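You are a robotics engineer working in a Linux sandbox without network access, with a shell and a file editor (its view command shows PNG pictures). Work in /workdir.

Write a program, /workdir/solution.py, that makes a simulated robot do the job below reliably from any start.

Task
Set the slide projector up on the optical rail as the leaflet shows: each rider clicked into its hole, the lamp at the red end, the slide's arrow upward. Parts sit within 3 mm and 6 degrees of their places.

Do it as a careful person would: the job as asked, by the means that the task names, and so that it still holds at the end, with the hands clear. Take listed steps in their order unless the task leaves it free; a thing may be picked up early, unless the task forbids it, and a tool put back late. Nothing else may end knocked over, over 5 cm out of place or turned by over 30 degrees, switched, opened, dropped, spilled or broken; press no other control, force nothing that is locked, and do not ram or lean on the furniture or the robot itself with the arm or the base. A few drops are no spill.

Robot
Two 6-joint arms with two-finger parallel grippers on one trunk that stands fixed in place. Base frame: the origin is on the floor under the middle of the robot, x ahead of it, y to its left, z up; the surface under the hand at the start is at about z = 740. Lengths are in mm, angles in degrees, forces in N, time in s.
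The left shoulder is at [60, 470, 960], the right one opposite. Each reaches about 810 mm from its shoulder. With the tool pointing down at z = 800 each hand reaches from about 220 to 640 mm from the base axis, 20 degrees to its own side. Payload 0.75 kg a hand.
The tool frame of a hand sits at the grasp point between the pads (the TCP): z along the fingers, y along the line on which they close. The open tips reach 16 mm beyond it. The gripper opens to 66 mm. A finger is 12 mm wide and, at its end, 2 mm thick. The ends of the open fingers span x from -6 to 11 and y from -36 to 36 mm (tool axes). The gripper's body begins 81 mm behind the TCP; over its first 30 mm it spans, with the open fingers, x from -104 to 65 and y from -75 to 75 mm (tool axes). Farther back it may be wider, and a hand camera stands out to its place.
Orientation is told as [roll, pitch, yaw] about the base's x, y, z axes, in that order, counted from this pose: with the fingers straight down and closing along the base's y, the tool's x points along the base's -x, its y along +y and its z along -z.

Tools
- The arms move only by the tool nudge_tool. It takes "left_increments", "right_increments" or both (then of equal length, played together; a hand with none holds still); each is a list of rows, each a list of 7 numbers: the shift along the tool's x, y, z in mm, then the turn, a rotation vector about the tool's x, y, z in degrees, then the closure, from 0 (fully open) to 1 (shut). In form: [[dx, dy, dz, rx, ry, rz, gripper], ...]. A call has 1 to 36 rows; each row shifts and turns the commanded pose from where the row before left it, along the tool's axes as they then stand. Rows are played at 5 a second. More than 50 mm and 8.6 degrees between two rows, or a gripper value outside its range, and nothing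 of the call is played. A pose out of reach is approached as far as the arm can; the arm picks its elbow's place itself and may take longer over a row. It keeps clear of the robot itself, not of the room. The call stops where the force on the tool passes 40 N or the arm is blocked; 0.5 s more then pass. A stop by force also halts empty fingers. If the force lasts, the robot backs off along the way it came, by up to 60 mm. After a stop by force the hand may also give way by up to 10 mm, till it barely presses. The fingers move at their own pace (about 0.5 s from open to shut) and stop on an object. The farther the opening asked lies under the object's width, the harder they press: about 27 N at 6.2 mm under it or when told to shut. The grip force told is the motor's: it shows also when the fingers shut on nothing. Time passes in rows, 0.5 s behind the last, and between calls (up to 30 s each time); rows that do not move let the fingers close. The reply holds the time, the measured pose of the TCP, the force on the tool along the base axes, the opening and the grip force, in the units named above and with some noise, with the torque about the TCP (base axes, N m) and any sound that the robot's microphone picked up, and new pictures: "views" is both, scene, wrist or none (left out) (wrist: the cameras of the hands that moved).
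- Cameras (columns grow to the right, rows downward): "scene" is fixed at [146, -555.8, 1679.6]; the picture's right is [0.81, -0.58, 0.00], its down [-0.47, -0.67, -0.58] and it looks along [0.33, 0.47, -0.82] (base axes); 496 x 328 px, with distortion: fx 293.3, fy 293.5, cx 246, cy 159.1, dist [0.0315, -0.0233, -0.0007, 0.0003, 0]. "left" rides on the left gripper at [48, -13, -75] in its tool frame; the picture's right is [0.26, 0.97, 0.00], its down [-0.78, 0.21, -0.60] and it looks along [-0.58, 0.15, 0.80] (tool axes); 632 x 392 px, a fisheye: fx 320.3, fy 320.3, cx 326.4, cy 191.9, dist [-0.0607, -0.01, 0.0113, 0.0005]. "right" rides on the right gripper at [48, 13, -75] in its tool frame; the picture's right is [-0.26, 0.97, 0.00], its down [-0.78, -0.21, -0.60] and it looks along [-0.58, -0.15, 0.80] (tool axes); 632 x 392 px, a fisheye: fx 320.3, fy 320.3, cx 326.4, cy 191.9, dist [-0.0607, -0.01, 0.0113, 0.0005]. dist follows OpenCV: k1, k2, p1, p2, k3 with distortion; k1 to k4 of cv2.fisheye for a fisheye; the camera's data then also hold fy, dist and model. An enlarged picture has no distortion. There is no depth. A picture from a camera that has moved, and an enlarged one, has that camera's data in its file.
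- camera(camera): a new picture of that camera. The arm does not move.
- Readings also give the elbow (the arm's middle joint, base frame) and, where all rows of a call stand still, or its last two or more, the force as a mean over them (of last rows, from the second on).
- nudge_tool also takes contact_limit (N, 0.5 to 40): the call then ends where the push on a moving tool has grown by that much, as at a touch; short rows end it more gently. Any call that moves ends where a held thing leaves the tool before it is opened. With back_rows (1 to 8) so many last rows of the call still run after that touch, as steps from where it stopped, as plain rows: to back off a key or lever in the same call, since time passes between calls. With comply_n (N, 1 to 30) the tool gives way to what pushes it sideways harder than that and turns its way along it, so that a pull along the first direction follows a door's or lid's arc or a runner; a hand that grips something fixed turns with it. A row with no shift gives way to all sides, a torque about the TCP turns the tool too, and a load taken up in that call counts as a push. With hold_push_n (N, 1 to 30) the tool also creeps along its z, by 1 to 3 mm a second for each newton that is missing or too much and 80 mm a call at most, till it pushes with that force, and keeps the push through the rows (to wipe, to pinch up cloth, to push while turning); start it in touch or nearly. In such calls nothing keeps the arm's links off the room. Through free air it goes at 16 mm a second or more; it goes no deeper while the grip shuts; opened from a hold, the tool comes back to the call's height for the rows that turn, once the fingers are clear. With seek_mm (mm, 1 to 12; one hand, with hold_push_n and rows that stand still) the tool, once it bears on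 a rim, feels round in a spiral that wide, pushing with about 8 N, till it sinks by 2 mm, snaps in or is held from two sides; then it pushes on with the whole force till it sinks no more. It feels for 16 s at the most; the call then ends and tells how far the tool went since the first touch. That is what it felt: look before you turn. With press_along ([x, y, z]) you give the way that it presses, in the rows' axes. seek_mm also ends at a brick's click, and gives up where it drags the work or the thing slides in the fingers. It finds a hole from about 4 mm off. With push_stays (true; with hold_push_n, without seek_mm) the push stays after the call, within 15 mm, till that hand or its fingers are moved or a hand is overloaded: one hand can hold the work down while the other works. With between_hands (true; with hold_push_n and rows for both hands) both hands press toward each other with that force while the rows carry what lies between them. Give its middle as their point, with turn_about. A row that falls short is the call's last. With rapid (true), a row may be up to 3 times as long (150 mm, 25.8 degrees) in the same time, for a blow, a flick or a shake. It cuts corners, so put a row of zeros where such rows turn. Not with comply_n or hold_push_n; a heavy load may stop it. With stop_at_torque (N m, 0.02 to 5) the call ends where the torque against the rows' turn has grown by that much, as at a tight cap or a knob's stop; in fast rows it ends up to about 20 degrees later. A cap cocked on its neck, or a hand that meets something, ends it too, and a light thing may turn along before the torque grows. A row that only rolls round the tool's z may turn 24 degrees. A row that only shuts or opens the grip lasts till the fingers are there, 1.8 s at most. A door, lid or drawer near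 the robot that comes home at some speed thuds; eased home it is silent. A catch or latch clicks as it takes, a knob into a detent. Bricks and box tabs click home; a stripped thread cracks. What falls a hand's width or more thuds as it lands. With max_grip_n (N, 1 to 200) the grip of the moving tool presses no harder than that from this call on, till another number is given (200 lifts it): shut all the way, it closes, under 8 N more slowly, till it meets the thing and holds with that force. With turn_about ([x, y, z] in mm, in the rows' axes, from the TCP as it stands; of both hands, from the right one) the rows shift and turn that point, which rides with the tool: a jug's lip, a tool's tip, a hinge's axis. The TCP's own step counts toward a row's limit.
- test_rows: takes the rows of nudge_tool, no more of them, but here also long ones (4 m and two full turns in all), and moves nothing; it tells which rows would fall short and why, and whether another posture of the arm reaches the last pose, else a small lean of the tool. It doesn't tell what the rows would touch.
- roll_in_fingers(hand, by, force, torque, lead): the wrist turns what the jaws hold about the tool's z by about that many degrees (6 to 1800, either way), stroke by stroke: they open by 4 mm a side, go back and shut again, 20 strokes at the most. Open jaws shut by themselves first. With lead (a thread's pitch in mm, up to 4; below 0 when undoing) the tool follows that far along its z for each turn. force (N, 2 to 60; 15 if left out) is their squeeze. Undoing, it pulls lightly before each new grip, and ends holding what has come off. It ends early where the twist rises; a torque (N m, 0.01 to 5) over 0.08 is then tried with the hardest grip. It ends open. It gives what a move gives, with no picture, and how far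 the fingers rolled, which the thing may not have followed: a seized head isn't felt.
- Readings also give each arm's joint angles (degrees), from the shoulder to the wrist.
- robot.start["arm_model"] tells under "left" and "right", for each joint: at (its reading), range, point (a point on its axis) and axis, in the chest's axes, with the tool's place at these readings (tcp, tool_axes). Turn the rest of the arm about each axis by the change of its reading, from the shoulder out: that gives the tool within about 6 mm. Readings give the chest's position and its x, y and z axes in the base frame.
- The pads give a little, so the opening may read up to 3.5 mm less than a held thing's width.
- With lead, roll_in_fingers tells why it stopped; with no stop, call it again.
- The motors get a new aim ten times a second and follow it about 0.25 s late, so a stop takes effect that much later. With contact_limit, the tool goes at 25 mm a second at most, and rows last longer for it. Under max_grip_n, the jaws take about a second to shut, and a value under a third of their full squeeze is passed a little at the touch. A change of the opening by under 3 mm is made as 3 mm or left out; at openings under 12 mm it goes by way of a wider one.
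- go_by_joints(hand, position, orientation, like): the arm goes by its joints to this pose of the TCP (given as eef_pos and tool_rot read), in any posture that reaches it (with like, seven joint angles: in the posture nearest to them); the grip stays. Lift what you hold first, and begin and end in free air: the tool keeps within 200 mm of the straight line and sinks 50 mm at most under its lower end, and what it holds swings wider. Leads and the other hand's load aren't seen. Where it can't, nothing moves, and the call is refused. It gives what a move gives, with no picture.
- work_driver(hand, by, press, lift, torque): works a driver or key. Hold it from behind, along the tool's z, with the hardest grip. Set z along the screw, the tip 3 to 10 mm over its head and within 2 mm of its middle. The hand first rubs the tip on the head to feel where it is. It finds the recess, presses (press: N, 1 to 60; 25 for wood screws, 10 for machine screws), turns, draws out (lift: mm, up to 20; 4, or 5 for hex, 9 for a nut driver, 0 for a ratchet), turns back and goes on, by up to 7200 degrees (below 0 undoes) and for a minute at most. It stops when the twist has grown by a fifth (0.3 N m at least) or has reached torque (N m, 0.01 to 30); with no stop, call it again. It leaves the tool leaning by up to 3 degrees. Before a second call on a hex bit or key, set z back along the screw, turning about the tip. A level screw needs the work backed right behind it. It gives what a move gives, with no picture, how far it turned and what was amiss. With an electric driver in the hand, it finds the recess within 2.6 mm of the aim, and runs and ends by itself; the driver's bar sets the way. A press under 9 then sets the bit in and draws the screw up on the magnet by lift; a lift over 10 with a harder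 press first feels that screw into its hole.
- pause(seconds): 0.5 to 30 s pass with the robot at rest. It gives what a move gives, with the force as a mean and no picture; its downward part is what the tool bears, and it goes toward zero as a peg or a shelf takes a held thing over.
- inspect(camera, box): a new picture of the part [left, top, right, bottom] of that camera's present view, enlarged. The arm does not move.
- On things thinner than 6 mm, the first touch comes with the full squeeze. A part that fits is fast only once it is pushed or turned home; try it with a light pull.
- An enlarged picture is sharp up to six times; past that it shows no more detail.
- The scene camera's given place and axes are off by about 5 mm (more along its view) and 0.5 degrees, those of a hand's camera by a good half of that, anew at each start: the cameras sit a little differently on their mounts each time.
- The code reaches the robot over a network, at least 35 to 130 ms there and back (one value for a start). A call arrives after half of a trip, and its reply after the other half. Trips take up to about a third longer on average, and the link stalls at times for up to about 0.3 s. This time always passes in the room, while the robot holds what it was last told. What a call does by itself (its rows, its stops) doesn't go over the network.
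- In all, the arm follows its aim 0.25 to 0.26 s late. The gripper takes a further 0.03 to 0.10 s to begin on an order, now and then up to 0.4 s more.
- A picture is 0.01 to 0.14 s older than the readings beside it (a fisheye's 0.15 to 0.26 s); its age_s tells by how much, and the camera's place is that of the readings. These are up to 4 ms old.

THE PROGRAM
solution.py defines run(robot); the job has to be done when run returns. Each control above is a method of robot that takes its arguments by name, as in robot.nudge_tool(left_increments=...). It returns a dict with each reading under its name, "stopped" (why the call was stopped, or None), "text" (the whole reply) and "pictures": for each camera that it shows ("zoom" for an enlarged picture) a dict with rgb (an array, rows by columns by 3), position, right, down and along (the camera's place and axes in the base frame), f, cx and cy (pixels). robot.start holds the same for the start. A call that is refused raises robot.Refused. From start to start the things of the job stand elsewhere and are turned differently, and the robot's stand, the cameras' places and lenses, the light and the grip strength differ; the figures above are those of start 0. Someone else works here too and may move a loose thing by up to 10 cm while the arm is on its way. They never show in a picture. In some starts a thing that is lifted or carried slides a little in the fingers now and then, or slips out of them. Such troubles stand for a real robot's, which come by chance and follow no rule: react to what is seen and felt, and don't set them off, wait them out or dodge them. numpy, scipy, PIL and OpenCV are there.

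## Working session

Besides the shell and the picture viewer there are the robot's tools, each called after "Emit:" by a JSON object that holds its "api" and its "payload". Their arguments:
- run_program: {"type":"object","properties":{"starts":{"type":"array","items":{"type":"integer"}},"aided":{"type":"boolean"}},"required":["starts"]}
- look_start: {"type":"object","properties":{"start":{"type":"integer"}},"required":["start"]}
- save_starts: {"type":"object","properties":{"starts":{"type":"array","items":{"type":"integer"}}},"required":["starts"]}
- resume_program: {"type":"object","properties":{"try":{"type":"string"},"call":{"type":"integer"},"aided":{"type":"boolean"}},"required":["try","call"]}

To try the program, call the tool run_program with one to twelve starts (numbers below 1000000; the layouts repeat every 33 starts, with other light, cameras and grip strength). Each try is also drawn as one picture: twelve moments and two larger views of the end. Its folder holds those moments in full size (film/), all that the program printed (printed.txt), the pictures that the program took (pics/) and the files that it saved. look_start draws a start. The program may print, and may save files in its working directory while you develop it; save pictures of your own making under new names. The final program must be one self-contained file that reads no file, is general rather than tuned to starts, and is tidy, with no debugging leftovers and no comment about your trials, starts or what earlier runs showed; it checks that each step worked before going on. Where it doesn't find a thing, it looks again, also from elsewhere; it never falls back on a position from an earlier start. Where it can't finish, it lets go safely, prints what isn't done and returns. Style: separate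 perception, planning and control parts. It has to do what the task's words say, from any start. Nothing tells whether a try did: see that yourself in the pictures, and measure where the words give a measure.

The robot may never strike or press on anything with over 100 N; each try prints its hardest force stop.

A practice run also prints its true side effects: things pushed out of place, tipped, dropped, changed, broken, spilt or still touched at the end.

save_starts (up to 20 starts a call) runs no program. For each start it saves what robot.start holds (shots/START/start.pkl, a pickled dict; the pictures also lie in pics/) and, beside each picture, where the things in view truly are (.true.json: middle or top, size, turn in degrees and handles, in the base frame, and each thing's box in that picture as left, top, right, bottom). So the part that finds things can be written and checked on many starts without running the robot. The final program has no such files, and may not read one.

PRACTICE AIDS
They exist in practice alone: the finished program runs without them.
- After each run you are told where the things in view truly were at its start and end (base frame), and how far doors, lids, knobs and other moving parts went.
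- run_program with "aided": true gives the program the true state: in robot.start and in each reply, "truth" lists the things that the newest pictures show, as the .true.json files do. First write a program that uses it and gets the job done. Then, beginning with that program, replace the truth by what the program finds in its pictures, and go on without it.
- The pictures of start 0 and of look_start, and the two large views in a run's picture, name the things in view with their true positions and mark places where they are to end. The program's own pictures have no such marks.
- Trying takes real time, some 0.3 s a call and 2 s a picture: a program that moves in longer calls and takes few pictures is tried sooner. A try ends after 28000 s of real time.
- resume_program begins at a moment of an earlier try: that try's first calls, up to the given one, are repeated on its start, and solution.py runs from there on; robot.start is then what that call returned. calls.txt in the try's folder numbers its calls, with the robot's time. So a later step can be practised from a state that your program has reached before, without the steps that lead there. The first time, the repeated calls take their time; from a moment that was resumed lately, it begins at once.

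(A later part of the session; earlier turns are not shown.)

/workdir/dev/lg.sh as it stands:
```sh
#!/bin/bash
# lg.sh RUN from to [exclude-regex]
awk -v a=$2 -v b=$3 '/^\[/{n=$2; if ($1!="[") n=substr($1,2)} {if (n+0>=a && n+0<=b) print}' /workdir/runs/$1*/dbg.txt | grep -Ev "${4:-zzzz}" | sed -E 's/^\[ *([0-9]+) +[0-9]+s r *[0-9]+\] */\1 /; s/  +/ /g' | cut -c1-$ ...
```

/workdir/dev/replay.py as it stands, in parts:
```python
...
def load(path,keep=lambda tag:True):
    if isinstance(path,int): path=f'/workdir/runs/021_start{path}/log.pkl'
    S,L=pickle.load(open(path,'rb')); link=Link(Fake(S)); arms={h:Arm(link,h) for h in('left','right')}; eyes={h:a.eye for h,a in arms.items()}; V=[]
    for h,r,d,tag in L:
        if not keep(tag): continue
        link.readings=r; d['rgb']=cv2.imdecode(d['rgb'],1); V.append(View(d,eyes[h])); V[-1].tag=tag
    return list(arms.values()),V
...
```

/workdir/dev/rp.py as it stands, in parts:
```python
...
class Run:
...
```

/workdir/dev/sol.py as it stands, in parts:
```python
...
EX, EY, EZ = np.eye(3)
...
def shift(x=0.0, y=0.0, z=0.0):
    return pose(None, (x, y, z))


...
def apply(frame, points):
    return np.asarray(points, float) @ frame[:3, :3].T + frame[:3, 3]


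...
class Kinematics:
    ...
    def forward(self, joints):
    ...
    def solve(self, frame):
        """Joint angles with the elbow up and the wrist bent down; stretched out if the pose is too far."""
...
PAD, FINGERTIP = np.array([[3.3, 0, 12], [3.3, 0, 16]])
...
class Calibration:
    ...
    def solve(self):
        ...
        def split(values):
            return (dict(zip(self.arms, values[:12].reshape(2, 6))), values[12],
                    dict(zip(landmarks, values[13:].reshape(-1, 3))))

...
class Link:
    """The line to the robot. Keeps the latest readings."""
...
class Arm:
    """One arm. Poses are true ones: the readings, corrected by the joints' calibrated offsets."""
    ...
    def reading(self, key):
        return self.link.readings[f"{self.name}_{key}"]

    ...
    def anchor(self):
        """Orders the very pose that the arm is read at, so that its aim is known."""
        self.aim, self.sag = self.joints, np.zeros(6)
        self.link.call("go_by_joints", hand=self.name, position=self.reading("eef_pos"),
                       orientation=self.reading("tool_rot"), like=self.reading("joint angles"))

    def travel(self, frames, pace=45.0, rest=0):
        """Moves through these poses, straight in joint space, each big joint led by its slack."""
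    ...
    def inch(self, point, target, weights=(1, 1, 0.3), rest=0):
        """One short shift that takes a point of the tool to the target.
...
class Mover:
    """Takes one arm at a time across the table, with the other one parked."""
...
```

```bash
cd /workdir; grep -n -B22 -A14 "TROUBLE" runs/030_start245/dbg.txt | cut -c1-170 | cut -d- -f2-; echo; grep -B18 -A10 "TROUBLE the fingers" runs/030_start246/dbg.txt | cut -c1-170
```

```text
[ 321  463s r 558]       travel [ 1.1  0.5 -0.8] 0.5 slack [0.13, 0.71, 0.52]
[ 322  463s r 560]     match #322 lamp sup 0.82 n 169 col 0.75 [-0.  -0.  -0.   0.  -0.1  0.1]
[ 322  463s r 561]     match #322 lamp sup 0.82 n 169 col 0.75 [ 6.   0.  -0.   0.  -0.1  0.1]
[ 322  463s r 562]     match #322 lamp sup 0.36 n 173 col 0.67 [10.7 -0.6  2.6 -1.3 -3.8 -0.7]
[ 323  465s r 563]       travel [ 1.   0.3 -0.3] 0.6 slack [0.13, 0.71, 0.52]
[ 324  466s r 564]       inch z776.9 [-0.2  0.1  1.5] F [ 1.6 -1.2  0.6]
[ 325  466s r 564]       inch z769.9 [-0.2  0.   0.1] F [ 0.6 -1.1  0.3]
[ 326  467s r 565]       inch z764.9 [-0.4 -0.3  1.9] F [-3.1  3.1  5.3]
[ 327  469s r 567]       fingers 66 -> 66.0
[ 328  471s r 568]       travel [ 2.6 -0.4 -4.6] 0.5 slack [0.13, 0.71, 0.46]
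[ 328  471s r 568] plan lamp [493.    0.3 767.4]  2.8 right pinch 1 slant 45 q [ 34  54  71  60  43 -98] -> lamp at station 1  right pinch 1 slant -45 q [53 36 87 56 
[ 329  476s r 571]       travel [ 3.7 -2.8 -1.5] 0.2 slack [0.13, 0.71, 0.46]
[ 330  481s r 574]       travel [-1.1  0.2 -1.1] 0.6 slack [0.11, 0.73, 0.47]
[ 331  481s r 576]     match #331 lamp sup 0.81 n 182 col 0.66 [-1.   0.6 -0.1 -0.2  0.4 -0. ]
[ 332  483s r 576]       travel [-0.1  0.5  1.6] 0.4 slack [0.11, 0.73, 0.47]
[ 333  484s r 577]       inch z780.7 [-1.  -0.9 -1.2] F [-6.3 -3.4  2.8]
[ 334  485s r 578]       inch z771.6 [-0.5  1.2  0.8] F [-5.7 -4.3  1.6]
[ 335  486s r 578]       inch z765.2 [ 0.8 -1.2  0.3] F [-7.4 -3.6  2.2]
[ 336  486s r 579]       inch z761.7 [-0.4  1.1  0.6] F [-5.3 -4.5  4. ]
[ 337  488s r 580]       fingers 0 -> 55.6
[ 338  490s r 581]       fingers 66 -> 66.0
[ 339  491s r 582]       travel [-1.1  0.7 -1.8] 0.2 slack [0.09, 0.73, 0.47]
452:[ 339  491s r 582] TROUBLE the fingers did not close right on the lamp
[ 339  491s r 582] plan lamp [492.2   0.5 766.7]  3.0 right pinch 2 slant 45 q [ 33  52  73  60  43 -98] -> lamp at station 1  right pinch 2 slant -45 q [52 35 88 56 
[ 340  493s r 583]       travel [-0.5  0.6 -1. ] 0.3 slack [0.09, 0.73, 0.47]
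[ 341  493s r 584]     match #341 lamp sup 0.86 n 179 col 0.66 [-0.5 -0.7  0.1 -0.1  0.1 -0. ]
[ 342  495s r 585]       travel [-0.   0.3  1.7] 0.6 slack [0.09, 0.73, 0.47]
[ 343  496s r 586]       inch z787.4 [-0.3 -0.3 -0.7] F [-5.6 -3.9  2.4]
[ 344  496s r 586]       inch z778.2 [ 0.2 -0.2 -1.2] F [-5.8 -4.7  3.3]
[ 345  497s r 587]       inch z771.8 [ 0.1 -0.   0.6] F [-5.4 -4.6  3. ]
[ 346  498s r 587]       inch z768.3 [ 1.2 -0.2  0.2] F [-6.5 -4.   1.9]
[ 347  499s r 588]       fingers 0 -> 49.2
[ 347  499s r 588]   gripped 49.2 pad [ 3.2 -1.2 83.2]
[ 348  500s r 589]       inch z774.0 [-0.3 -0.2 -5.5] F [-0.6 -0.9 -5.2]
[ 349  501s r 590]       inch z782.6 [-0.4 -0.1 -1.2] F [ 1.1  1.1 -4.6]
[ 350  502s r 591]       inch z791.3 [-0.6  0.  -0.7] F [ 0.9  1.  -5.2]
[ 351  502s r 592]     match #351 lamp sup 0.75 n 127 col 0.59 [ 0.5  0.4  0.2  1.1 -0.1 -0.2]

[ 638  851s r1029]     match #638 assembly sup 0.68 n 410  [ 0.4 -1.   0.6  0.2  0.2  0.3]
[ 638  851s r1029]     match #638 assembly sup 0.80 n 84  [-0.1  0.1 -0.1  0.2  0.3  0. ]
[ 638  851s r1030]     match #638 slide sup 0.65 n 65 col 0.40 [-0.9 -0.3  0.6 -0.2  0.2 -0.1]
[ 638  851s r1030] PUT slide [425.  -27.  848.2] tilt 0 slide at station 3 [-0.9 -0.3  1.  -0.2  0.2 -0.1] gap 1.0
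[ 638  851s r1030] SEATED slide at station 3 gap 1.0  lean [0. 0.]
[ 638  851s r1031] plan red lens [ 644.5 -341.1  774. ]  1.0 right pinch 1 slant 15 q [  8  62  38  15  78 -83] -> red lens at station 4  right pinch 1 slant 15 q [ 42  3
[ 639  857s r1034]       travel [ 0.7 -2.4  9.7] 1.0 slack [0.19, 0.59, 0.48]
[ 640  857s r1035]     match #640 red lens sup 0.88 n 59 col 0.60 [-0.2  1.5  1.2  0.1 -0.   0.4]
[ 641  859s r1036]       travel [ 1.3 -0.3  6. ] 0.6 slack [0.19, 0.59, 0.48]
[ 642  860s r1037]       inch z818.3 [-1.7 -0.1 -1.7] F [ 8.  -0.1  0.4]
[ 643  860s r1037]       inch z805.7 [ 3.5  0.7 11.7] F [-13.3  -2.7   1. ]
[ 644  861s r1038]       inch z797.1 [ -4.4  -0.6 -10.3] F [16.   2.3 -2.3]
[ 645  862s r1039]       inch z792.2 [ 7.5  1.  21. ] F [-12.3  -1.8   0.9]
[ 646  863s r1039]       inch z792.2 [ -4.6  -0.8 -12.7] F [15.3  2.3 -3.4]
[ 647  864s r1040]       inch z792.2 [ 5.6  2.9 13. ] F [-12.1  -1.7   0.1]
[ 648  866s r1041]       fingers 0 -> 0.0
[ 649  867s r1042]       fingers 66 -> 66.0
[ 650  869s r1044]       travel [ 0.5 -1.9 -2.5] 0.2 slack [0.19, 0.59, 0.66]
[ 650  869s r1044] TROUBLE the fingers did not close right on the red lens
[ 650  869s r1044] plan red lens [ 645.9 -340.9  775.2]  1.5 right pinch 12 slant 15 q [14 50 60 -5 55 18] -> red lens at station 4  right pinch 12 slant 15 q [ 51  33  7
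[ 651  873s r1047]       travel [-3.1 -0.5 -4.1] 0.9 slack [0.19, 0.59, 0.66]
[ 652  875s r1048]       fingers 22 -> 22.3
[ 653  876s r1049]       travel [0.5 0.4 1.5] 0.2 slack [0.19, 0.59, 0.66]
[ 654  876s r1050]     match #654 red lens sup 0.92 n 33 col 0.79 [-0.5 -2.5 -0.5 -0.1 -0.4  0.1]
[ 655  878s r1051]       travel [-0.6  1.6  5.5] 0.4 slack [0.19, 0.59, 0.66]
[ 656  878s r1051]       inch z819.8 [ 0.5 -3.9  0. ] F [1.7 1.4 2. ]
[ 657  879s r1052]       inch z807.2 [-0.1  2.7 -0.6] F [-8.2 -2.6  0.1]
[ 658  880s r1052]       inch z798.5 [-0.3 -2.5  0.6] F [-7.5 -2.8  1.5]
[ 659  881s r1053]       inch z793.7 [-0.   1.4 -0.1] F [-8.9 -2.6  1.4]
```

```bash
cd /workdir; cat > dev/t52.py <<'E'
import sys,re,glob,numpy as np
rows=[]
for d in sorted(glob.glob('/workdir/runs/02[6-9]*')+glob.glob('/workdir/runs/03*')):
    cur=None
    try: f=open(d+'/dbg.txt')
    except OSError: continue
    for l in f:
        m=re.search(r'\[ *(\d+).*\] (plan (\w+ ?\w*)|railplan).*? pinch (\d+) slant (-?\d+) q \[(.*?)\]',l)
        if m and ' held ' not in l: cur=[d[-12:],m[1],m[3] or 'rail',int(m[4]),int(m[5]),list(map(int,m[6].split())),[]]
        m=re.search(r'inch z\S+ \[(.*?)\]',l)
        if m and cur: cur[6].append(np.linalg.norm(list(map(float,m[1].split()))))
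        if 'fingers 0' in l and cur: rows.append(cur); cur=None
for a,b in zip((0,40,45,50,55,60,70,90,120),(40,45,50,55,60,70,90,120,170)):
    e=np.array([(max(r[6][1:]),r[6][-1]) for r in rows if a<=r[5][2]<b and len(r[6])>1]).reshape(-1,2)
    if len(e): print(a,b,len(e),'max err p50/p90/max',np.percentile(e[:,0],[50,90,100]).round(1),'final',np.percentile(e[:,1],[50,90,100]).round(1))
for r in rows:
    if r[5][2]<46 or max(r[6][1:]+[0])>8: print(*r[:6],np.round(r[6]).astype(int))
E
python3 dev/t52.py; cat src/05_kin.py src/50_plan.py
```

```text
0 40 22 max err p50/p90/max [ 3.1 14.6 22.3] final [ 1.2  8.4 16.1]
40 45 26 max err p50/p90/max [ 1.8  4.3 19.5] final [ 1.2  2.2 15.3]
45 50 48 max err p50/p90/max [ 1.7  4.8 10.1] final [1.2 2.  2.7]
50 55 55 max err p50/p90/max [ 2.3  5.8 20.9] final [ 1.2  2.2 11.4]
55 60 58 max err p50/p90/max [ 2.   4.1 11.1] final [ 1.   2.1 11.1]
60 70 127 max err p50/p90/max [1.8 3.6 9.9] final [1.1 2.  6.1]
70 90 284 max err p50/p90/max [ 1.6  3.2 14.7] final [1.  1.7 6.9]
90 120 305 max err p50/p90/max [ 1.4  2.6 10. ] final [ 1.   1.7 10. ]
120 170 157 max err p50/p90/max [1.4 2.5 3.8] final [0.9 1.7 3.8]
026_start135 345 lamp  10 45 [-10, 68, 42, 47, 51, -78] [1 1 2 2 2]
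026_start138 92 rail 2 30 [36, 63, 45, 26, 52, -57] [1 1 0 1]
026_start140 69 rail 2 30 [58, 68, 37, -31, 70, 85] [3 1 2 1]
026_start142 150 rail 0 30 [27, 64, 43, 31, 62, -78] [0 1 0 1]
026_start142 406 holder  3 15 [15, 60, 39, 14, 78, -77] [4 1 3 4]
026_start142 439 holder  3 15 [15, 60, 39, 14, 78, -77] [1 1 2 1]
026_start142 469 holder  0 -15 [25, 63, 37, -7, 66, -153] [1 1 1 1]
026_start142 568 yellow filter 0 15 [0, 65, 32, 15, 84, -91] [1 1 9 4]
026_start155 353 holder  3 15 [15, 60, 37, 15, 80, -81] [1 2 2 2]
027_start136 189 rider  0 26 [67, 63, 42, 9, 49, -53] [1 1 1 1]
027_start146 400 holder  3 15 [22, 39, 80, 16, 56, -75] [5 2 3 4 9 1]
027_start147 98 rail 2 30 [51, 66, 40, -25, 54, 53] [1 1 1 2]
027_start147 321 holder  3 7 [14, 52, 52, 7, 74, -81] [ 5  2 11  3 13  5]
027_start147 355 holder  3 15 [12, 52, 54, 15, 72, -86] [ 5  4 19  8 21 11]
027_start147 390 holder  0 23 [21, 62, 40, -10, 57, 27] [1 1 1 1]
027_start147 425 screen  0 15 [5, 50, 55, -2, 61, 8] [ 4  2  2  2 11 11]
027_start147 461 yellow filter 0 7 [-1, 59, 43, 7, 78, -96] [ 6  7 17 14 15 15]
027_start147 486 yellow filter 0 14 [-18, 41, 81, 11, 68, -142] [ 8 15 10  9  7  6]
027_start147 596 red lens 1 23 [5, 60, 43, 23, 74, -89] [11  2 10  7 20 12]
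027_start147 618 red lens 1 8 [-10, 35, 91, 9, 51, -76] [ 4  4  3  3  2 10]
027_start152 261 lamp  11 15 [1, 67, 34, -15, 81, 95] [4 3 0 2 1]
027_start152 385 holder  0 8 [22, 59, 43, -2, 70, 16] [3 1 1 2]
027_start153 86 rail 1 30 [56, 67, 38, -31, 67, 79] [2 1 1 1]
027_start153 412 holder  2 7 [15, 56, 44, 7, 77, -76] [1 1 1 2 2]
027_start153 551 yellow filter 0 7 [-1, 59, 43, 7, 77, -91] [5 4 1 1]
027_start154 381 holder  0 0 [16, 49, 63, 0, 67, 16] [ 1  1  1  3 10  2]
027_start156 96 rail 2 30 [37, 65, 42, 27, 54, -59] [2 2 1 1]
027_start156 382 holder  0 8 [26, 58, 45, -3, 69, 27] [2 1 1 0]
027_start188 392 holder  2 15 [15, 60, 38, 14, 80, -81] [3 4 3 1]
027_start188 581 yellow filter 2 11 [2, 62, 38, 11, 75, -94] [8 6 6 9 2]
027_start188 847 lamp  3 16 [37, 60, 44, -11, 88, 143] [1 2 2 3 1]
028_start165 183 rider  0 21 [34, 63, 42, -18, 85, 77] [5 4 2 0]
028_start190 71 rail 2 0 [44, 61, 44, 0, 75, 25] [1 3 4 1]
028_start194 280 rider  0 22 [44, 62, 44, 6, 52, -19] [2 2 1 2]
028_start196 419 holder  3 30 [15, 66, 30, 29, 77, -80] [4 3 1 1]
028_start196 518 holder  3 15 [13, 58, 42, 15, 76, -79] [2 1 1 0]
028_start221 293 holder  3 -37 [7, 60, 45, 38, 76, 83] [3 3 4 3 2]
028_start221 320 holder  3 -45 [-2, 63, 43, 45, 83, 74] [2 1 2 1]
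028_start221 515 holder  2 23 [15, 61, 37, 22, 76, -78] [1 1 2 0]
029_start172 430 holder  0 0 [15, 56, 50, 0, 74, 14] [2 1 9 2]
029_start188 309 holder  2 -37 [7, 60, 46, 38, 75, 83] [ 1  2 10  2]
029_start188 335 holder  2 -45 [-3, 63, 44, 45, 83, 73] [3 2 2 1]
029_start188 546 holder  3 23 [16, 62, 37, 22, 76, -78] [1 1 1 2 0]
029_start188 661 yellow filter 2 11 [2, 62, 38, 11, 75, -94] [ 8  5  9 16]
029_start190 73 rail 2 0 [44, 61, 44, 0, 75, 25] [3 4 1 1]
029_start194 356 rider  0 22 [48, 63, 43, -8, 53, 21] [3 1 1 1]
029_start197 429 lamp  3 33 [37, 64, 40, -10, 108, 161] [3 1 1 1]
029_start197 507 holder  2 15 [21, 52, 54, 15, 69, -74] [ 4  1  2 10  2]
029_start235 217 rider  0 -180 [71, 104, 11, 180, 115, 69] [1 2 1 0]
029_start235 252 rider  0 26 [67, 63, 42, 8, 49, -53] [2 1 1 1]
029_start237 488 holder  0 8 [20, 50, 62, -3, 61, 23] [ 2  1  3  2 10  2]
030_start239 69 rail 2 30 [58, 68, 36, -31, 71, 84] [1 2 3 2]
030_start241 118 rail 0 30 [27, 64, 44, 31, 62, -78] [1 1 2 2]
030_start241 375 holder  2 15 [15, 60, 39, 14, 78, -77] [1 1 2 1]
030_start241 408 holder  2 15 [15, 60, 39, 14, 78, -77] [0 2 3 1]
030_start241 440 holder  0 -15 [25, 63, 37, -7, 66, -153] [3 2 4 3 2 2]
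030_start241 512 yellow filter 0 15 [0, 64, 34, 15, 83, -92] [2 2 7 8 4 1]
030_start246 94 rail 2 30 [51, 66, 40, -25, 54, 53] [1 1 2 1]
030_start246 440 holder  0 -23 [21, 60, 44, -11, 55, -153] [1 1 1 1]
030_start246 476 screen  0 8 [5, 58, 38, -1, 76, 7] [ 3  1  7 15  7  9]
030_start246 533 yellow filter 2 7 [-1, 59, 43, 7, 78, -96] [1 2 2 1]
030_start246 638 red lens 1 15 [8, 62, 38, 15, 78, -83] [ 2 12 11 22 14 14]
class Kinematics:
    """One arm's links. All methods take single poses or stacks of them."""

    LIMITS = np.array([[-170, -100, 15, -165, 14, -168], [170, 68, 174, 165, 120, 168]], float)
    COMFORT = np.array([[-170, -100, 55, -90, 32, -150], [170, 68, 135, 90, 120, 150]], float)
    TOLERANCE = np.array([1, 1, 22, 60, 14, 15], float)

    def __init__(self, model, chest):
        points = np.array(model["point"]) + chest
        self.shoulder = points[1]
        self.sense = np.sign(model["axis"][0][2])
        self.upper = length(points[3] - points[1])
        self.fore = length(points[5] - points[3])
        self.hand = length(np.add(model["tcp"], chest) - points[5])
        outward = turn(EZ * self.sense * model["at"][0])[:, 0]
        upper = points[3] - points[1]
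        self.crank = heading((upper[2], upper @ outward)) - model["at"][1]

    @staticmethod
    def _turns(axes, *angles):
        angles = np.stack(angles, -1)
        matrices = Rotation.from_euler(axes, angles.reshape(-1, len(axes)), degrees=True).as_matrix()
        return matrices.reshape(*angles.shape[:-1], 3, 3)

    def forward(self, joints):
        q = np.moveaxis(np.asarray(joints, float), -1, 0)
        upper = self._turns("ZY", self.sense * q[0], q[1] + self.crank)
        fore = self._turns("ZY", self.sense * q[0], q[1] + q[2])
        frame = np.tile(np.eye(4), (*q.shape[1:], 1, 1))
        frame[..., :3, :3] = fore @ self._turns("ZYZ", self.sense * q[3], q[4], self.sense * q[5])
        frame[..., :3, 3] = (self.shoulder + self.upper * upper[..., 2] + self.fore * fore[..., 2]
                             + self.hand * frame[..., :3, 2])
        return frame

    def jacobian(self, joints, point=(0, 0, 0)):
        """How a point of the tool shifts and turns (base axes) for a degree of each joint."""
        here, *probes = self.forward(joints + 0.01 * np.vstack([np.zeros(6), np.eye(6)]))
        return 100 * np.array([[*(apply(probe, point) - apply(here, point)), *turn_of(probe @ inverse(here))]
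                               for probe in probes]).T

    def wrist(self, frame):
        """The wrist's place, counted from the shoulder."""
        return frame[..., :3, 3] - self.hand * frame[..., :3, 2] - self.shoulder

    def pulled_in(self, frame):
        """The pose, drawn level toward the shoulder as far as it lies out of reach."""
        wrist, frame = self.wrist(frame), frame.copy()
        most = np.sqrt(np.maximum((self.upper + self.fore - 4) ** 2 - wrist[..., 2] ** 2, 0))
        frame[..., :2, 3] -= unit(wrist[..., :2]) * np.maximum(length(wrist[..., :2]) - most, 0)[..., None]
        return frame

    def solve(self, frame):
        """Joint angles with the elbow up and the wrist bent down; stretched out if the pose is too far."""
        wrist = self.wrist(frame)
        a, b, c = self.upper, self.fore, length(wrist)
        swivel = np.degrees(np.arctan2(wrist[..., 1], wrist[..., 0]))
        rise, bend = np.degrees(np.arccos(np.clip(
            [(a * a + c * c - b * b) / (2 * a * c), (c * c - a * a - b * b) / (2 * a * b)], -1, 1)))
        lean = angle_between(wrist, EZ) - rise
        rest = np.swapaxes(self._turns("ZY", swivel, lean + bend), -1, -2) @ frame[..., :3, :3]
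        twist, nod, roll = np.degrees([np.arctan2(rest[..., 1, 2], rest[..., 0, 2]),
                                       np.arccos(np.clip(rest[..., 2, 2], -1, 1)),
                                       np.arctan2(rest[..., 2, 1], -rest[..., 2, 0])])
        return np.stack([self.sense * swivel, lean - self.crank, bend + self.crank,
                         self.sense * twist, nod, self.sense * roll], -1)

    def strain(self, frame):
        """0 for a comfortable pose, growing near the arm's limits, infinite beyond them."""
        q = self.solve(frame)
        cost = np.square((q - np.clip(q, *self.COMFORT)) / self.TOLERANCE).sum(-1)
        return np.where(((q >= self.LIMITS[0]) & (q <= self.LIMITS[1])).all(-1), cost, np.inf)
# =============================================================================
# Planning: grasps, routes, stops on the way, and the rail's place
# =============================================================================

FINE = Grid(2.0)
STAND_OFF = 45.0
HOVER = 15.0
HARDEST = 45.0


class Obstacles:
    """Height maps of the scene, grown by several margins."""

    MARGINS = ((2, 0.3), (6, 2), (12, 5), (18, 12), (26, 20))
    TRUNK = np.select([length(abs(FINE.places) - (60, 470)) < 105, FINE.places[..., 0] < 178], [935, 832]).astype("f4")

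    def __init__(self, scene, without=None):
        ground = scene.ground
        heights = np.maximum(GROUND.at(ground.heights, FINE.places), self.TRUNK)
        boxes = [box for shape, frame in scene.solids(without, with_lost=True) for box in apply(frame, shape.corners)]
        for box in sorted(boxes, key=lambda box: box[:, 2].max()):
            FINE.paint(heights, box, box[:, 2].max())
        self.layers = np.dstack([cv2.dilate(heights, FINE.disc(radius)) + rise for radius, rise in self.MARGINS])
        self.unknown = ground.table + np.minimum(1.5 * depth_in(ground.strange), 260)
        self.table = ground.table

    def cost(self, frames, opening):
        """For each tool pose: 0 in the clear, more near things, infinite where the gripper would touch them."""
        skin = gripper_skin(opening)
        tiers = 2 * (skin[:, 2:] < -15) + np.arange(3)
        costs = []
        for batch in np.array_split(frames, len(frames) // 2000 + 1):
            points = skin @ batch[:, :3, :3].swapaxes(1, 2) + batch[:, None, :3, 3]
            tops = np.take_along_axis(FINE.at(self.layers, points), tiers[None], 2)
            depths = (tops - points[..., 2:]).max(1)
            doubt = np.maximum((GROUND.at(self.unknown, points) - points[..., 2]).max(1), 0) / 20
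            costs.append(np.where(depths[:, 0] > 0, np.inf, np.clip(depths[:, 1:] / 4, 0, 1) @ [1.2, 0.4] + doubt))
        return np.concatenate(costs)

    def lift(self, points):
        """How far these points must rise to pass safely over everything."""
        tops = np.maximum(FINE.at(self.layers, points)[:, -1], GROUND.at(self.unknown, points))
        return max((np.maximum(tops + 12, self.table + 62) - points[:, 2]).max(), 0)


def nearest_arm(arms, place):
    return min(arms, key=lambda arm: length(place[:2] - arm.links.shoulder[:2]))


def route(arm, obstacles, end, skin):
    """Tool poses that lead to the end pose, with these points of the tool above all obstacles."""
    links = arm.links
    first, last = links.solve(arm.pose), links.solve(end)
    frames = links.forward(np.linspace(first, last, 2 + int((abs(last - first) / [3, 4, 5, 7, 7, 7]).max())))
    heights = np.array([frame[2, 3] + obstacles.lift(apply(frame, skin)) for frame in frames])
    frames[:, 2, 3] = np.minimum(np.maximum.accumulate(heights), np.maximum.accumulate(heights[::-1])[::-1])
    return [*links.pulled_in(frames), end]


def viewpoint(arm, obstacles, target, bearing, tilt, distance):
    """A tool pose from which the camera sees the target, about from this side and at this slant."""
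    mount, outward = arm.eye.mount[:3, 3], heading(target - arm.links.shoulder)
    frames, costs = [], []
    for way, slant, aside in itertools.product(range(-90, 91, 15), range(-10, 41, 10), (15, 25, 35, 45)):
        rotation = turn(EZ * (outward + way)) @ turn(-EY * slant) @ DOWN
        ray = turn(unit(np.cross(mount, EZ)) * aside) @ EZ
        frames.append(pose(rotation, target - rotation @ (mount + distance * ray)))
        costs.append(((way - bearing) / 25) ** 2 + ((slant - tilt) / 12) ** 2 + ((aside - 22) / 18) ** 2
                     + max(slant + aside - 60, 0) + max(target[2] + 150 - frames[-1][2, 3], 0))
    frames = np.array(frames)
    costs += np.minimum(arm.links.strain(frames) + (3 * obstacles.cost(frames, FULL_OPENING) if obstacles else 0), 1e3)
    return arm.links.pulled_in(frames[costs.argmin()])


def tool_pose(across, along, point, contact):
    """The pose of a tool that closes across and points along these directions, with its contact at the point."""
    return pose(np.column_stack([np.cross(across, along), across, along]), point) @ shift(*-np.array(contact))


@cache
def grasps(shape, pinch):
    """The tool poses (part's frame) at which only the pads touch the part."""
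    tips = finger_skin([0], opening_for(pinch.width) - 4, 4, 1.5)
    openings = (pinch.width + 1, opening_for(pinch.width))
    skin = np.vstack([finger_skin(range(0, 64, 4), opening, 7, 1.5) for opening in openings]
                     + [tips - EZ * back for back in range(-1, 60, 4)])
    frames = [tool_pose(across, turn(pinch.axis * angle) @ np.roll(pinch.axis, 1), pinch.point, PAD)
              for across in (pinch.axis, -pinch.axis) for angle in np.arange(0, 360, 7.5)]
    return [frame for frame in frames if shape.distance(apply(frame, skin)).min() > 0]


class Hold:
    """A way to hold or press a part: the arm, the pinch, and the poses of the tool and the leading foot on the part."""

    def __init__(self, part, arm, pinch, grasp):
        self.part, self.arm, self.pinch, self.grasp, self.width = part, arm, pinch, grasp, pinch.width
        self.foot = spin()

    @property
    def cost(self):
        return self.pinch.cost + self.part.setbacks[self.arm, self.pinch]


class Stop:
    """A pose at which a part can be let go, on the table or twisted so in a seat, and the price of halting there."""

    def __init__(self, frame, price, seat=None, twist=None):
        self.frame, self.price, self.seat, self.twist = frame, price, seat, twist


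def holds_of(part, arms):
    return [Hold(part, arm, pinch, grasp) for arm in arms for pinch in part.kind.pinches
            for grasp in grasps(part.kind.shape, pinch)]


def hold_costs(holds, frames, obstacles):
    """For each pose of the part and each hold, how hard it is to take or leave the part there."""
    columns = []
    for (arm, pinch), group in itertools.groupby(holds, key=lambda hold: (hold.arm, hold.pinch)):
        group = list(group)
        tools = np.array(frames)[:, None] @ np.array([hold.grasp for hold in group])
        slant = angle_between(tools[..., :3, 2], -EZ)
        costs = np.where(slant < 95, (slant / 50) ** 4 + (tools[..., 2, 0] + 0.25) ** 2, np.inf)
        opening, shut = opening_for(pinch.width), pinch.width - 2
        for term in (lambda frames: arm.links.strain(frames) / 2,
                     lambda frames: arm.links.strain(shift(z=group[0].part.kind.entry + 15) @ frames) / 2,
                     lambda frames: np.maximum(obstacles.cost(frames, opening), obstacles.cost(frames, shut)),
                     lambda frames: obstacles.cost(frames @ shift(z=-0.6 * STAND_OFF), opening) / 3):
            live = costs < 15
            costs[live] += term(tools[live])
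            costs[~live] = np.inf
        columns.append(costs)
    return np.hstack(columns)


def stop_costs(holds, stops, obstacles, rise=0):
    """The hold costs for letting go this far above these stops. The hand's camera has to see a seat under the part."""
    costs = rise / 2 + hold_costs(holds, [shift(z=rise) @ stop.frame for stop in stops], obstacles)
    backs = np.linalg.inv([hold.grasp @ hold.arm.eye.mount for hold in holds])
    for row, stop in zip(costs, stops):
        if stop.seat:
            mouth = (inverse(stop.twist) @ shift(z=-HOVER - 10))[:, 3]
            margin = holds[0].arm.eye.lens.project(backs[:, :3] @ mouth)[:, 1]
            row += np.where(margin < 5, np.inf, np.maximum(40 - margin, 0) / 20)
    return costs


def seat_stops(scene, part):
    """The poses in free seats at which the part keeps clear of its neighbours."""
    stops = [Stop(scene.rail.frame @ seat.frame @ twist, 4, seat, twist) for seat, twist in scene.openings(part)]
    fellows = [other for other in scene.mounted(part) if other.kind.entry == part.kind.entry]
    return [stop for stop in stops if all(
        other.kind.shape.distance(apply(inverse(other.frame) @ stop.frame, part.kind.shape.skin[0])).min() > 4
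        for other in fellows)]


def table_stops(scene, part, arms, keep_clear=None):
    """Poses at which the part can lie on free, level spots within easy reach."""
    ground, shape = scene.ground, part.kind.shape
    free = ground.top & (ground.strange == 0) & (ground.plain | (ground.boards == 0))
    free &= clear_of(box for other, frame in scene.solids(part) for box in apply(frame, other.corners)) > 0
    if keep_clear is not None:
        free &= ~keep_clear
    room = np.minimum(depth_in(free), 10 + depth_in(ground.boards) + depth_in(ground.boards == 0))
    cramp = np.maximum(shape.radius + 30 - room, 0) + np.where(room < 0.8 * shape.radius + 8, np.inf, 0)
    cramp += np.maximum(110 - depth_in(ground.top), 0)
    stretches = [abs(length(GROUND.places - arm.links.shoulder[:2]) - 470) / 5 for arm in arms]
    stops = []
    for stretch in 2 * [np.maximum(*stretches), *stretches]:
        cell = np.unravel_index((cramp + stretch).argmin(), GROUND.size)
        if np.isfinite(cramp[cell]):
            for side, yaw in itertools.product(part.kind.sides, range(0, 360, 30)):
                frame = lay(shape, turn(EZ * yaw) @ face_down(side), GROUND.places[cell], ground.heights[cell])
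                stops.append(Stop(frame, 7 if part.kind.fixture and side[2] else 2.5))
            cramp[length(GROUND.places - GROUND.places[cell]) < 70] = np.inf
    return stops


class Leg:
    """One carry of a part, and the cost of the whole way that it begins."""

    def __init__(self, cost, hold, stop):
        self.cost, self.hold, self.stop = cost, hold, stop


def plan_carry(scene, part, arms, goals, held=None):
    """The first leg of the cheapest way to one of the goals, by stops at which the grasp is changed."""
    if not goals:
        return Leg(np.inf, held, None)
    obstacles, holds = Obstacles(scene, part), holds_of(part, arms)
    hold_prices = np.array([hold.cost for hold in holds])
    first_holds = [held] if held else holds
    taking = np.zeros(1) if held else hold_prices + hold_costs(holds, [part.frame], obstacles)[0]
    stops, costs = goals, stop_costs(holds, goals, obstacles)
    to_go = np.array([angle_apart(part.frame, goal.frame) / 180 for goal in goals])
    to_go *= 1.5 if part.kind.fixture else 0.2

    def best_leg():
        leaving = np.min([stop_costs([held], stops, obstacles, rise) for rise in (0, 3, 6)], 0) if held else costs
        totals = taking + leaving + to_go[:, None]
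        row, column = np.unravel_index(totals.argmin(), totals.shape)
        return Leg(totals[row, column], first_holds[column], stops[row])

    leg = best_leg()
    if leg.cost > taking.min() + (costs + hold_prices + to_go[:, None]).min() + 2.5:
        halts = table_stops(scene, part, arms) + ([] if part.kind is RIDER else seat_stops(scene, part))
        stops, costs = goals + halts, np.vstack([costs, stop_costs(holds, halts, obstacles)])
        to_go = np.r_[to_go, np.full(len(halts), np.inf)]
        prices = np.array([stop.price for stop in stops])
        for _ in range(4):
            to_go = np.minimum(to_go, prices + (costs + hold_prices + (costs + to_go[:, None]).min(0)).min(1))
        leg = best_leg()
    return leg


def find_blocker(scene, part, arms, goals):
    """A loose part that has to go before this one can be taken to its goals, if there is one."""
    cleared = copy.copy(scene)
    others = (other for other in scene.loose() if other is not part)
    for other in sorted(others, key=lambda other: length(other.middle - part.middle))[:3]:
        cleared.parts = [kept for kept in cleared.parts if kept is not other]
        if plan_carry(cleared, part, arms, goals).cost <= HARDEST:
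            return other
    return None


def plan_press(scene, part, arms):
    """The easiest way to set the fingertips on the crown of a part that is in its seat.

    A rider that is down but leans is pressed on its high side, though not so far out that the rail could tip.
    """
    crown, holds = part.kind.crown, []
    if part.kind is RIDER and part.leans and part.gap < 2.5:
        high, hole = unit((EZ - part.up) @ scene.rail.frame[:3, :3] * [1, 1, 0]), part.seat.hole[:3, 3]
        crown = Pinch(np.cross(EZ, high), np.clip(hole + crown.point + 12 * high, -149, 149) - hole, 12)
    edge = 4.8 if part.kind in (RIDER, LAMP) else 1.5
    for arm, across, slant in itertools.product(arms, (crown.axis, -crown.axis), (-22, -11, 0, 11, 22)):
        stance = tool_pose(across, turn(across * slant) @ -EZ, crown.point, FINGERTIP + np.sign(slant) * edge * EX)
        holds.append(Hold(part, arm, crown, inverse(part.twist) @ stance))
    costs = hold_costs(holds, [part.frame], Obstacles(scene, part))[0]
    strains = [hold.arm.links.strain(part.frame @ hold.grasp) for hold in holds]
    return holds[np.argmin(np.minimum(costs, 20) + np.minimum(strains, 50))]


def next_probe(misses):
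    """Where to aim next in a seat's mouth, given the spots at which the part did not go in (nan: says nothing)."""
    spots = np.stack(np.meshgrid(*2 * [np.linspace(-4, 4, 33)]), -1)
    odds = np.exp(-0.5 * (length(spots) / 1.3) ** 2)
    for miss in misses:
        odds *= 1 - 0.85 / (1 + (np.nanmax(abs(spots - miss), axis=-1) / 1.2) ** 6)
    return spots.reshape(-1, 2)[cv2.GaussianBlur(odds, (0, 0), 3.5).argmax()]
```

```bash
cd /workdir; sed -n 640,650p runs/030_start246/calls.txt | cut -c1-400; W=140 dev/lg.sh 027_start147 461 470; W=140 dev/lg.sh 027_start147 486 497;  W=140 dev/lg.sh 029_start237 488 499; W=140 dev/lg.sh 030_start246 476 487; W=140 dev/lg.sh 029_start188 661 670
```

```text
640 857.1 s inspect
641 858.6 s nudge_tool
642 859.6 s nudge_tool
643 860.4 s nudge_tool
644 861.4 s nudge_tool
645 862.4 s nudge_tool
646 863.4 s nudge_tool
647 864.1 s nudge_tool
648 865.5 s nudge_tool
649 866.9 s nudge_tool
650 868.9 s nudge_tool
461 match #461 assembly sup 0.76 n 302 [-0.2 -0.7 0.5 0.6 -0.2 -0.1]
461 match #461 screen sup 0.97 n 83 col 0.73 [-0.3 -0.2 -0.4 0.8 -0.3 0.4]
461 PUT screen [ 426.5 -195. 835.9] tilt 1 screen at station 5 [-0.3 -0.2 -0.4 0.8 -0.3 0.4] gap -0.4
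461 SEATED screen at station 5 gap -0.4 
461 plan yellow filter [642.8 459.6 774.2] 2.6 left pinch 0 slant 7 q [ -1 59 43 7 78 -96] -> yellow filter at station 1 left pinch 0 slant 
462 travel [ 1.7 0.7 -0.7] 0.8 slack [0.2, 0.59, 0.64]
463 fingers 66 -> 65.9
464 travel [-0.4 -0.7 -1.1] 0.2 slack [0.2, 0.59, 0.64]
465 travel [-2.3 1.1 6.4] 0.5 slack [0.08, 0.52, 0.65]
466 match #466 yellow filter sup 0.75 n 59 col 0.71 [-2.6 4.7 1.2 0.5 -0. -0.4]
467 travel [-3. 2.7 0.8] 0.6 slack [0.08, 0.52, 0.65]
468 inch z819.1 [ 2.6 -0.6 4.9] F [-11.9 0.2 0.6]
469 inch z806.3 [-3.6 0.7 -6.2] F [10.3 -0.2 0.2]
470 inch z797.3 [ 6.7 -0. 15.7] F [-11.5 0.3 -0.2]
486 travel [ 0.9 1.5 -1. ] 0.5 slack [0.08, 0.68, 0.89]
486 plan yellow filter [513.3 585.7 765.5] 2.4 left pinch 0 slant 14 q [ -18 41 81 11 68 -142] -> yellow filter at station 1 left pinch 0 sl
487 travel [-2. 2.5 2.2] 0.7 slack [0.08, 0.68, 0.89]
488 match #488 yellow filter sup 0.83 n 59 col 0.73 [-0.9 0. 0.8 0.5 1.3 0.3]
489 travel [0.5 3.3 3.3] 0.9 slack [0.08, 0.68, 0.89]
490 inch z809.4 [-6.6 -1.7 -3.4] F [ 4.4 1.8 -0.2]
491 inch z796.9 [ 9.7 2.9 10.6] F [-6.9 -1.5 0.7]
492 inch z788.2 [-7.5 -2.3 -6.4] F [ 8.2 2.5 -3.3]
493 inch z783.4 [5.8 1.4 6.2] F [-6.6 -2.2 1.3]
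494 inch z783.4 [-5.1 -1.7 -4.8] F [ 7.6 2.6 -3.1]
495 inch z783.4 [4.4 1.1 3.2] F [-6.7 -2.4 -0.3]
496 fingers 0 -> 48.8
496 gripped 48.8 pad [-0.9 -3.4 45.2]
497 inch z750.1 [ 1.6 -0.1 0.3] F [-3.2 -1.1 -1. ]
488 TRUE holder at station 3 7 hou1 [-1.5 -0.1 -0. ] t1
488 plan holder [ 601.9 -285.7 786.3] 0.6 right pinch 0 slant 8 q [20 50 62 -3 61 23] -> holder at station 4 right pinch 0 slant 8 q [49 33 
489 travel [-0. -1.5 0.3] 0.4 slack [0.16, 0.62, 0.37]
490 fingers 66 -> 65.7
491 travel [-0.4 -0.7 -1.4] 0.1 slack [0.16, 0.62, 0.37]
492 travel [-0.6 -1.1 -3.1] 0.9 slack [0.04, 0.88, 0.49]
493 fingers 30 -> 30.1
494 travel [-1.1 -0.1 -2.3] 0.8 slack [0.04, 0.88, 0.49]
495 match #495 holder sup 0.85 n 101 col 0.79 [-1.3 1.7 0.8 0.3 0.3 0.2]
496 travel [-2.7 0.5 -3.3] 0.5 slack [0.04, 0.88, 0.49]
497 inch z814.9 [2. 1.4 0.3] F [-8.4 -2.8 0.1]
498 inch z802.0 [-0.8 -0.5 -0.1] F [1.1 1.3 2.4]
499 inch z793.1 [2.2 0.5 1.3] F [-8. -3.3 0.4]
476 match #476 assembly sup 0.84 n 322 [ 0.6 -0.6 0.6 0.4 0.4 -0. ]
476 match #476 holder sup 0.95 n 80 col 0.85 [-0. -0.3 -0.4 -0.3 -0.9 -0.5]
476 PUT holder [425.1 -90. 817.8] tilt 1 holder at station 4 [-0. -0.3 -0.4 -0.3 -0.9 -0.5] gap -0.4
476 SEATED holder at station 4 gap -0.4 lean [0. 0.]
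476 plan screen [ 666.8 -421.7 804.6] 0.8 right pinch 0 slant 8 q [ 5 58 38 -1 76 7] -> screen at station 5 right pinch 0 slant 8 q [40 24 9
477 travel [ 0.3 -1.1 4.9] 0.7 slack [0.09, 0.69, 0.65]
478 fingers 20 -> 19.9
479 travel [-3.4 -0.3 -7.9] 1.2 slack [0.09, 0.69, 0.65]
480 match #480 screen sup 0.84 n 115 col 0.93 [-1.2 1.9 0.8 0.4 0.1 0.2]
481 travel [-0.3 0.6 2.1] 0.4 slack [0.09, 0.69, 0.65]
482 inch z854.2 [-1. 0.1 2.7] F [-10.8 -1.4 0.4]
483 inch z841.3 [ 0.5 0.5 -0.1] F [-10.5 -1.8 0. ]
484 inch z832.4 [-3.2 0.3 -6.6] F [10. 0.6 -0.3]
485 inch z827.5 [ 5.1 -0.4 14.3] F [-12.9 -1. -1.1]
486 inch z827.5 [-1.5 -0.8 -6.5] F [16.9 1.4 -1.7]
487 inch z827.5 [ 3.6 -0.5 8.2] F [-12.3 -1. -1.4]
661 TRUE screen at station 5 10 hou1 [-0.6 -0.1 0. ] t1
661 plan yellow filter [665.6 418.9 771.1] 2.9 left pinch 2 slant 11 q [ 2 62 38 11 75 -94] -> yellow filter at station 1 left pinch 2 slant
662 travel [-0. 0.7 1.9] 0.8 slack [0.12, 0.86, 0.33]
663 fingers 66 -> 65.7
664 travel [-0.1 -0.1 -0.8] 0.3 slack [0.12, 0.86, 0.33]
665 travel [0.9 0.5 7. ] 0.4 slack [0.12, 0.41, 0.48]
666 match #666 yellow filter sup 0.71 n 63 col 0.76 [-3.1 -4. 3.7 -4.3 2.3 -0.3]
667 travel [0.6 1.1 6.9] 1.0 slack [0.12, 0.41, 0.48]
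668 inch z818.2 [3.9 1.1 6.5] F [-3.5 1. 1.5]
669 inch z805.3 [ 5. -0.8 -1.1] F [ 6.8 -0.1 4.6]
670 inch z796.4 [5.1 0.5 7.9] F [0.1 0.5 4.4]
```

```bash
cd /workdir; cat > dev/exp_inch.py <<'E'

def run(robot):
    import pickle
    link = Link(robot); arm = Arm(link, "right"); arm.anchor(); log = []
    other = Arm(link, "left"); other.anchor(); other.travel([other.links.forward(Mover.PARK)])
    arm.travel([arm.links.forward(Mover.PARK)])
    rng = np.random.default_rng(0)
    for q3 in (70, 55, 45, 38, 32):
        for rep in range(4):
            q2 = 81 - 0.62 * q3
            F = shift(z=60) @ arm.links.forward([35, q2, q3 + 3, 10, 178 - q2 - q3, -83])
            F = shift(*rng.normal(0, 1, 3)) @ F
            arm.travel([shift(z=90) @ F, F @ shift(z=-55)], rest=1)
            F = shift(*rng.normal(0, 1.5, 3)) @ F
            arm.travel([F @ shift(z=-40)], 12, rest=1)
            log.append((q3, rep, 40, arm.aim.copy(), arm.joints, arm.reading("joint angles"), arm.reading("ft_force"), apply(arm.pose, PAD) - apply(F, PAD - 40 * EZ), arm.slack.copy(), arm.sag.copy()))
            for back in (27, 14, 5, 0, 0, 0):
                t = apply(F, PAD - back * EZ)
                arm.inch(PAD, t, (1, 1, 0.7))
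                log.append((q3, rep, back, arm.aim.copy(), arm.joints, arm.reading("joint angles"), arm.reading("ft_force"), apply(arm.pose, PAD) - t, arm.slack.copy(), arm.sag.copy()))
            pickle.dump(log, open("inch.pkl", "wb"))
    arm.travel([shift(z=100) @ arm.pose, arm.links.forward(Mover.PARK)])
E
cd dev; python3 - <<'E'
from rp import *
R=Run('030_start246'); a=R.arms['right']
for q3 in (70,55,45,38,32):
    q2=81-.62*q3; F=shift(z=60)@a.links.forward([35,q2,q3+3,10,178-q2-q3,-83]); print(F[:3,3],a.links.solve(F),a.links.solve(shift(z=90)@F))
E
python3 - <<'E'
import json,glob
for s in (15,0,7):
    for f in glob.glob(f'/workdir/shots/{s}/pics/*scene.true.json'):
        T=json.load(open(f)); T=T if isinstance(T,list) else T.get('things',T)
        print(s,[(t['name'],t.get('centre'),t.get('size')) for t in T if 'leaflet' in t['name'] or 'screen' in t['name']])
E
```

```text
[ 457.78 -151.7   918.52] [ 35.    33.98  67.5    9.58  79.39 -81.4 ] [ 35.    32.68  52.45   9.46  95.51 -78.7 ]
[ 488.62 -128.89  907.25] [ 35.    43.98  51.79   9.74  85.09 -81.42] [ 35.    46.26  30.25  10.01 104.08 -78.12]
[ 504.9  -116.9   897.71] [ 35.    50.82  40.83   9.84  89.21 -81.37] [ 35.    57.25  11.24  10.63 112.01 -77.21]
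[ 514.15 -110.13  890.24] [ 35.    55.88  32.55   9.92  92.42 -81.27] [ 35.    58.29  11.24  10.63 111.03 -77.84]
[ 520.62 -105.41  883.39] [ 35.    60.78  24.26  10.01  95.78 -81.07] [ 35.    59.14  11.24  10.62 110.22 -78.38]
15 [('white screen', [674.0, -418.0, 805.0], [12.0, 90.0, 112.0])]
0 [('white screen', [552.0, -484.0, 805.0], [12.0, 90.0, 112.0])]
7 [('white screen', [588.0, -482.0, 805.0], [12.0, 90.0, 112.0])]
```

```bash
cd /workdir; sed -i 's/q2 = 81 - 0.62 \* q3/q2 = 79 - 0.53 * q3/; s/F = shift(z=60) @ arm.links.forward(\[35, q2, q3 + 3, 10, 178/F = shift(z=0) @ arm.links.forward([42, q2, q3, 10, 178/; s/arm.travel(\[shift(z=90) @ F, F @ shift(z=-55)\], rest=1)/arm.travel([arm.links.pulled_in(shift(z=90) @ F), arm.links.pulled_in(F @ shift(z=-55))], rest=1)/; s/arm.travel(\[shift(z=100) @ arm.pose,/arm.travel([arm.links.pulled_in(shift(z=100) @ arm.pose),/; s/(70, 55, 45, 38, 32)/(70, 55, 47, 41, 37)/' dev/exp_inch.py
cd dev; python3 - <<'E'
from rp import *
R=Run('030_start246'); a=R.arms['right']
for q3 in (70,55,47,41,37):
    q2=79-.53*q3; F=a.links.forward([42,q2,q3,10,178-q2-q3,-83]); print(F[:3,3],a.links.solve(F@shift(z=-40)),a.links.solve(F@shift(z=-55)))
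E
cd ..; cat dev/sol.py dev/exp_inch.py > solution.py
```

```text
[433.34 -91.27 834.33] [ 41.3   38.69  67.94   9.67  71.4  -82.73] [ 41.04  37.67  66.85   9.57  73.53 -82.62]
[457.88 -67.17 833.97] [ 41.32  47.13  52.47   9.79  78.44 -82.75] [ 41.06  46.34  51.09   9.73  80.62 -82.63]
[468.22 -57.07 833.04] [ 41.32  51.69  44.01   9.85  82.33 -82.73] [ 41.07  51.09  42.34   9.82  84.62 -82.59]
[474.67 -50.79 832.04] [ 41.32  55.2   37.47   9.9   85.36 -82.69] [ 41.07  54.81  35.41   9.88  87.82 -82.52]
[478.35 -47.24 831.22] [ 41.33  57.62  32.93   9.93  87.48 -82.65] [ 41.07  57.45  30.44   9.92  90.14 -82.44]
```

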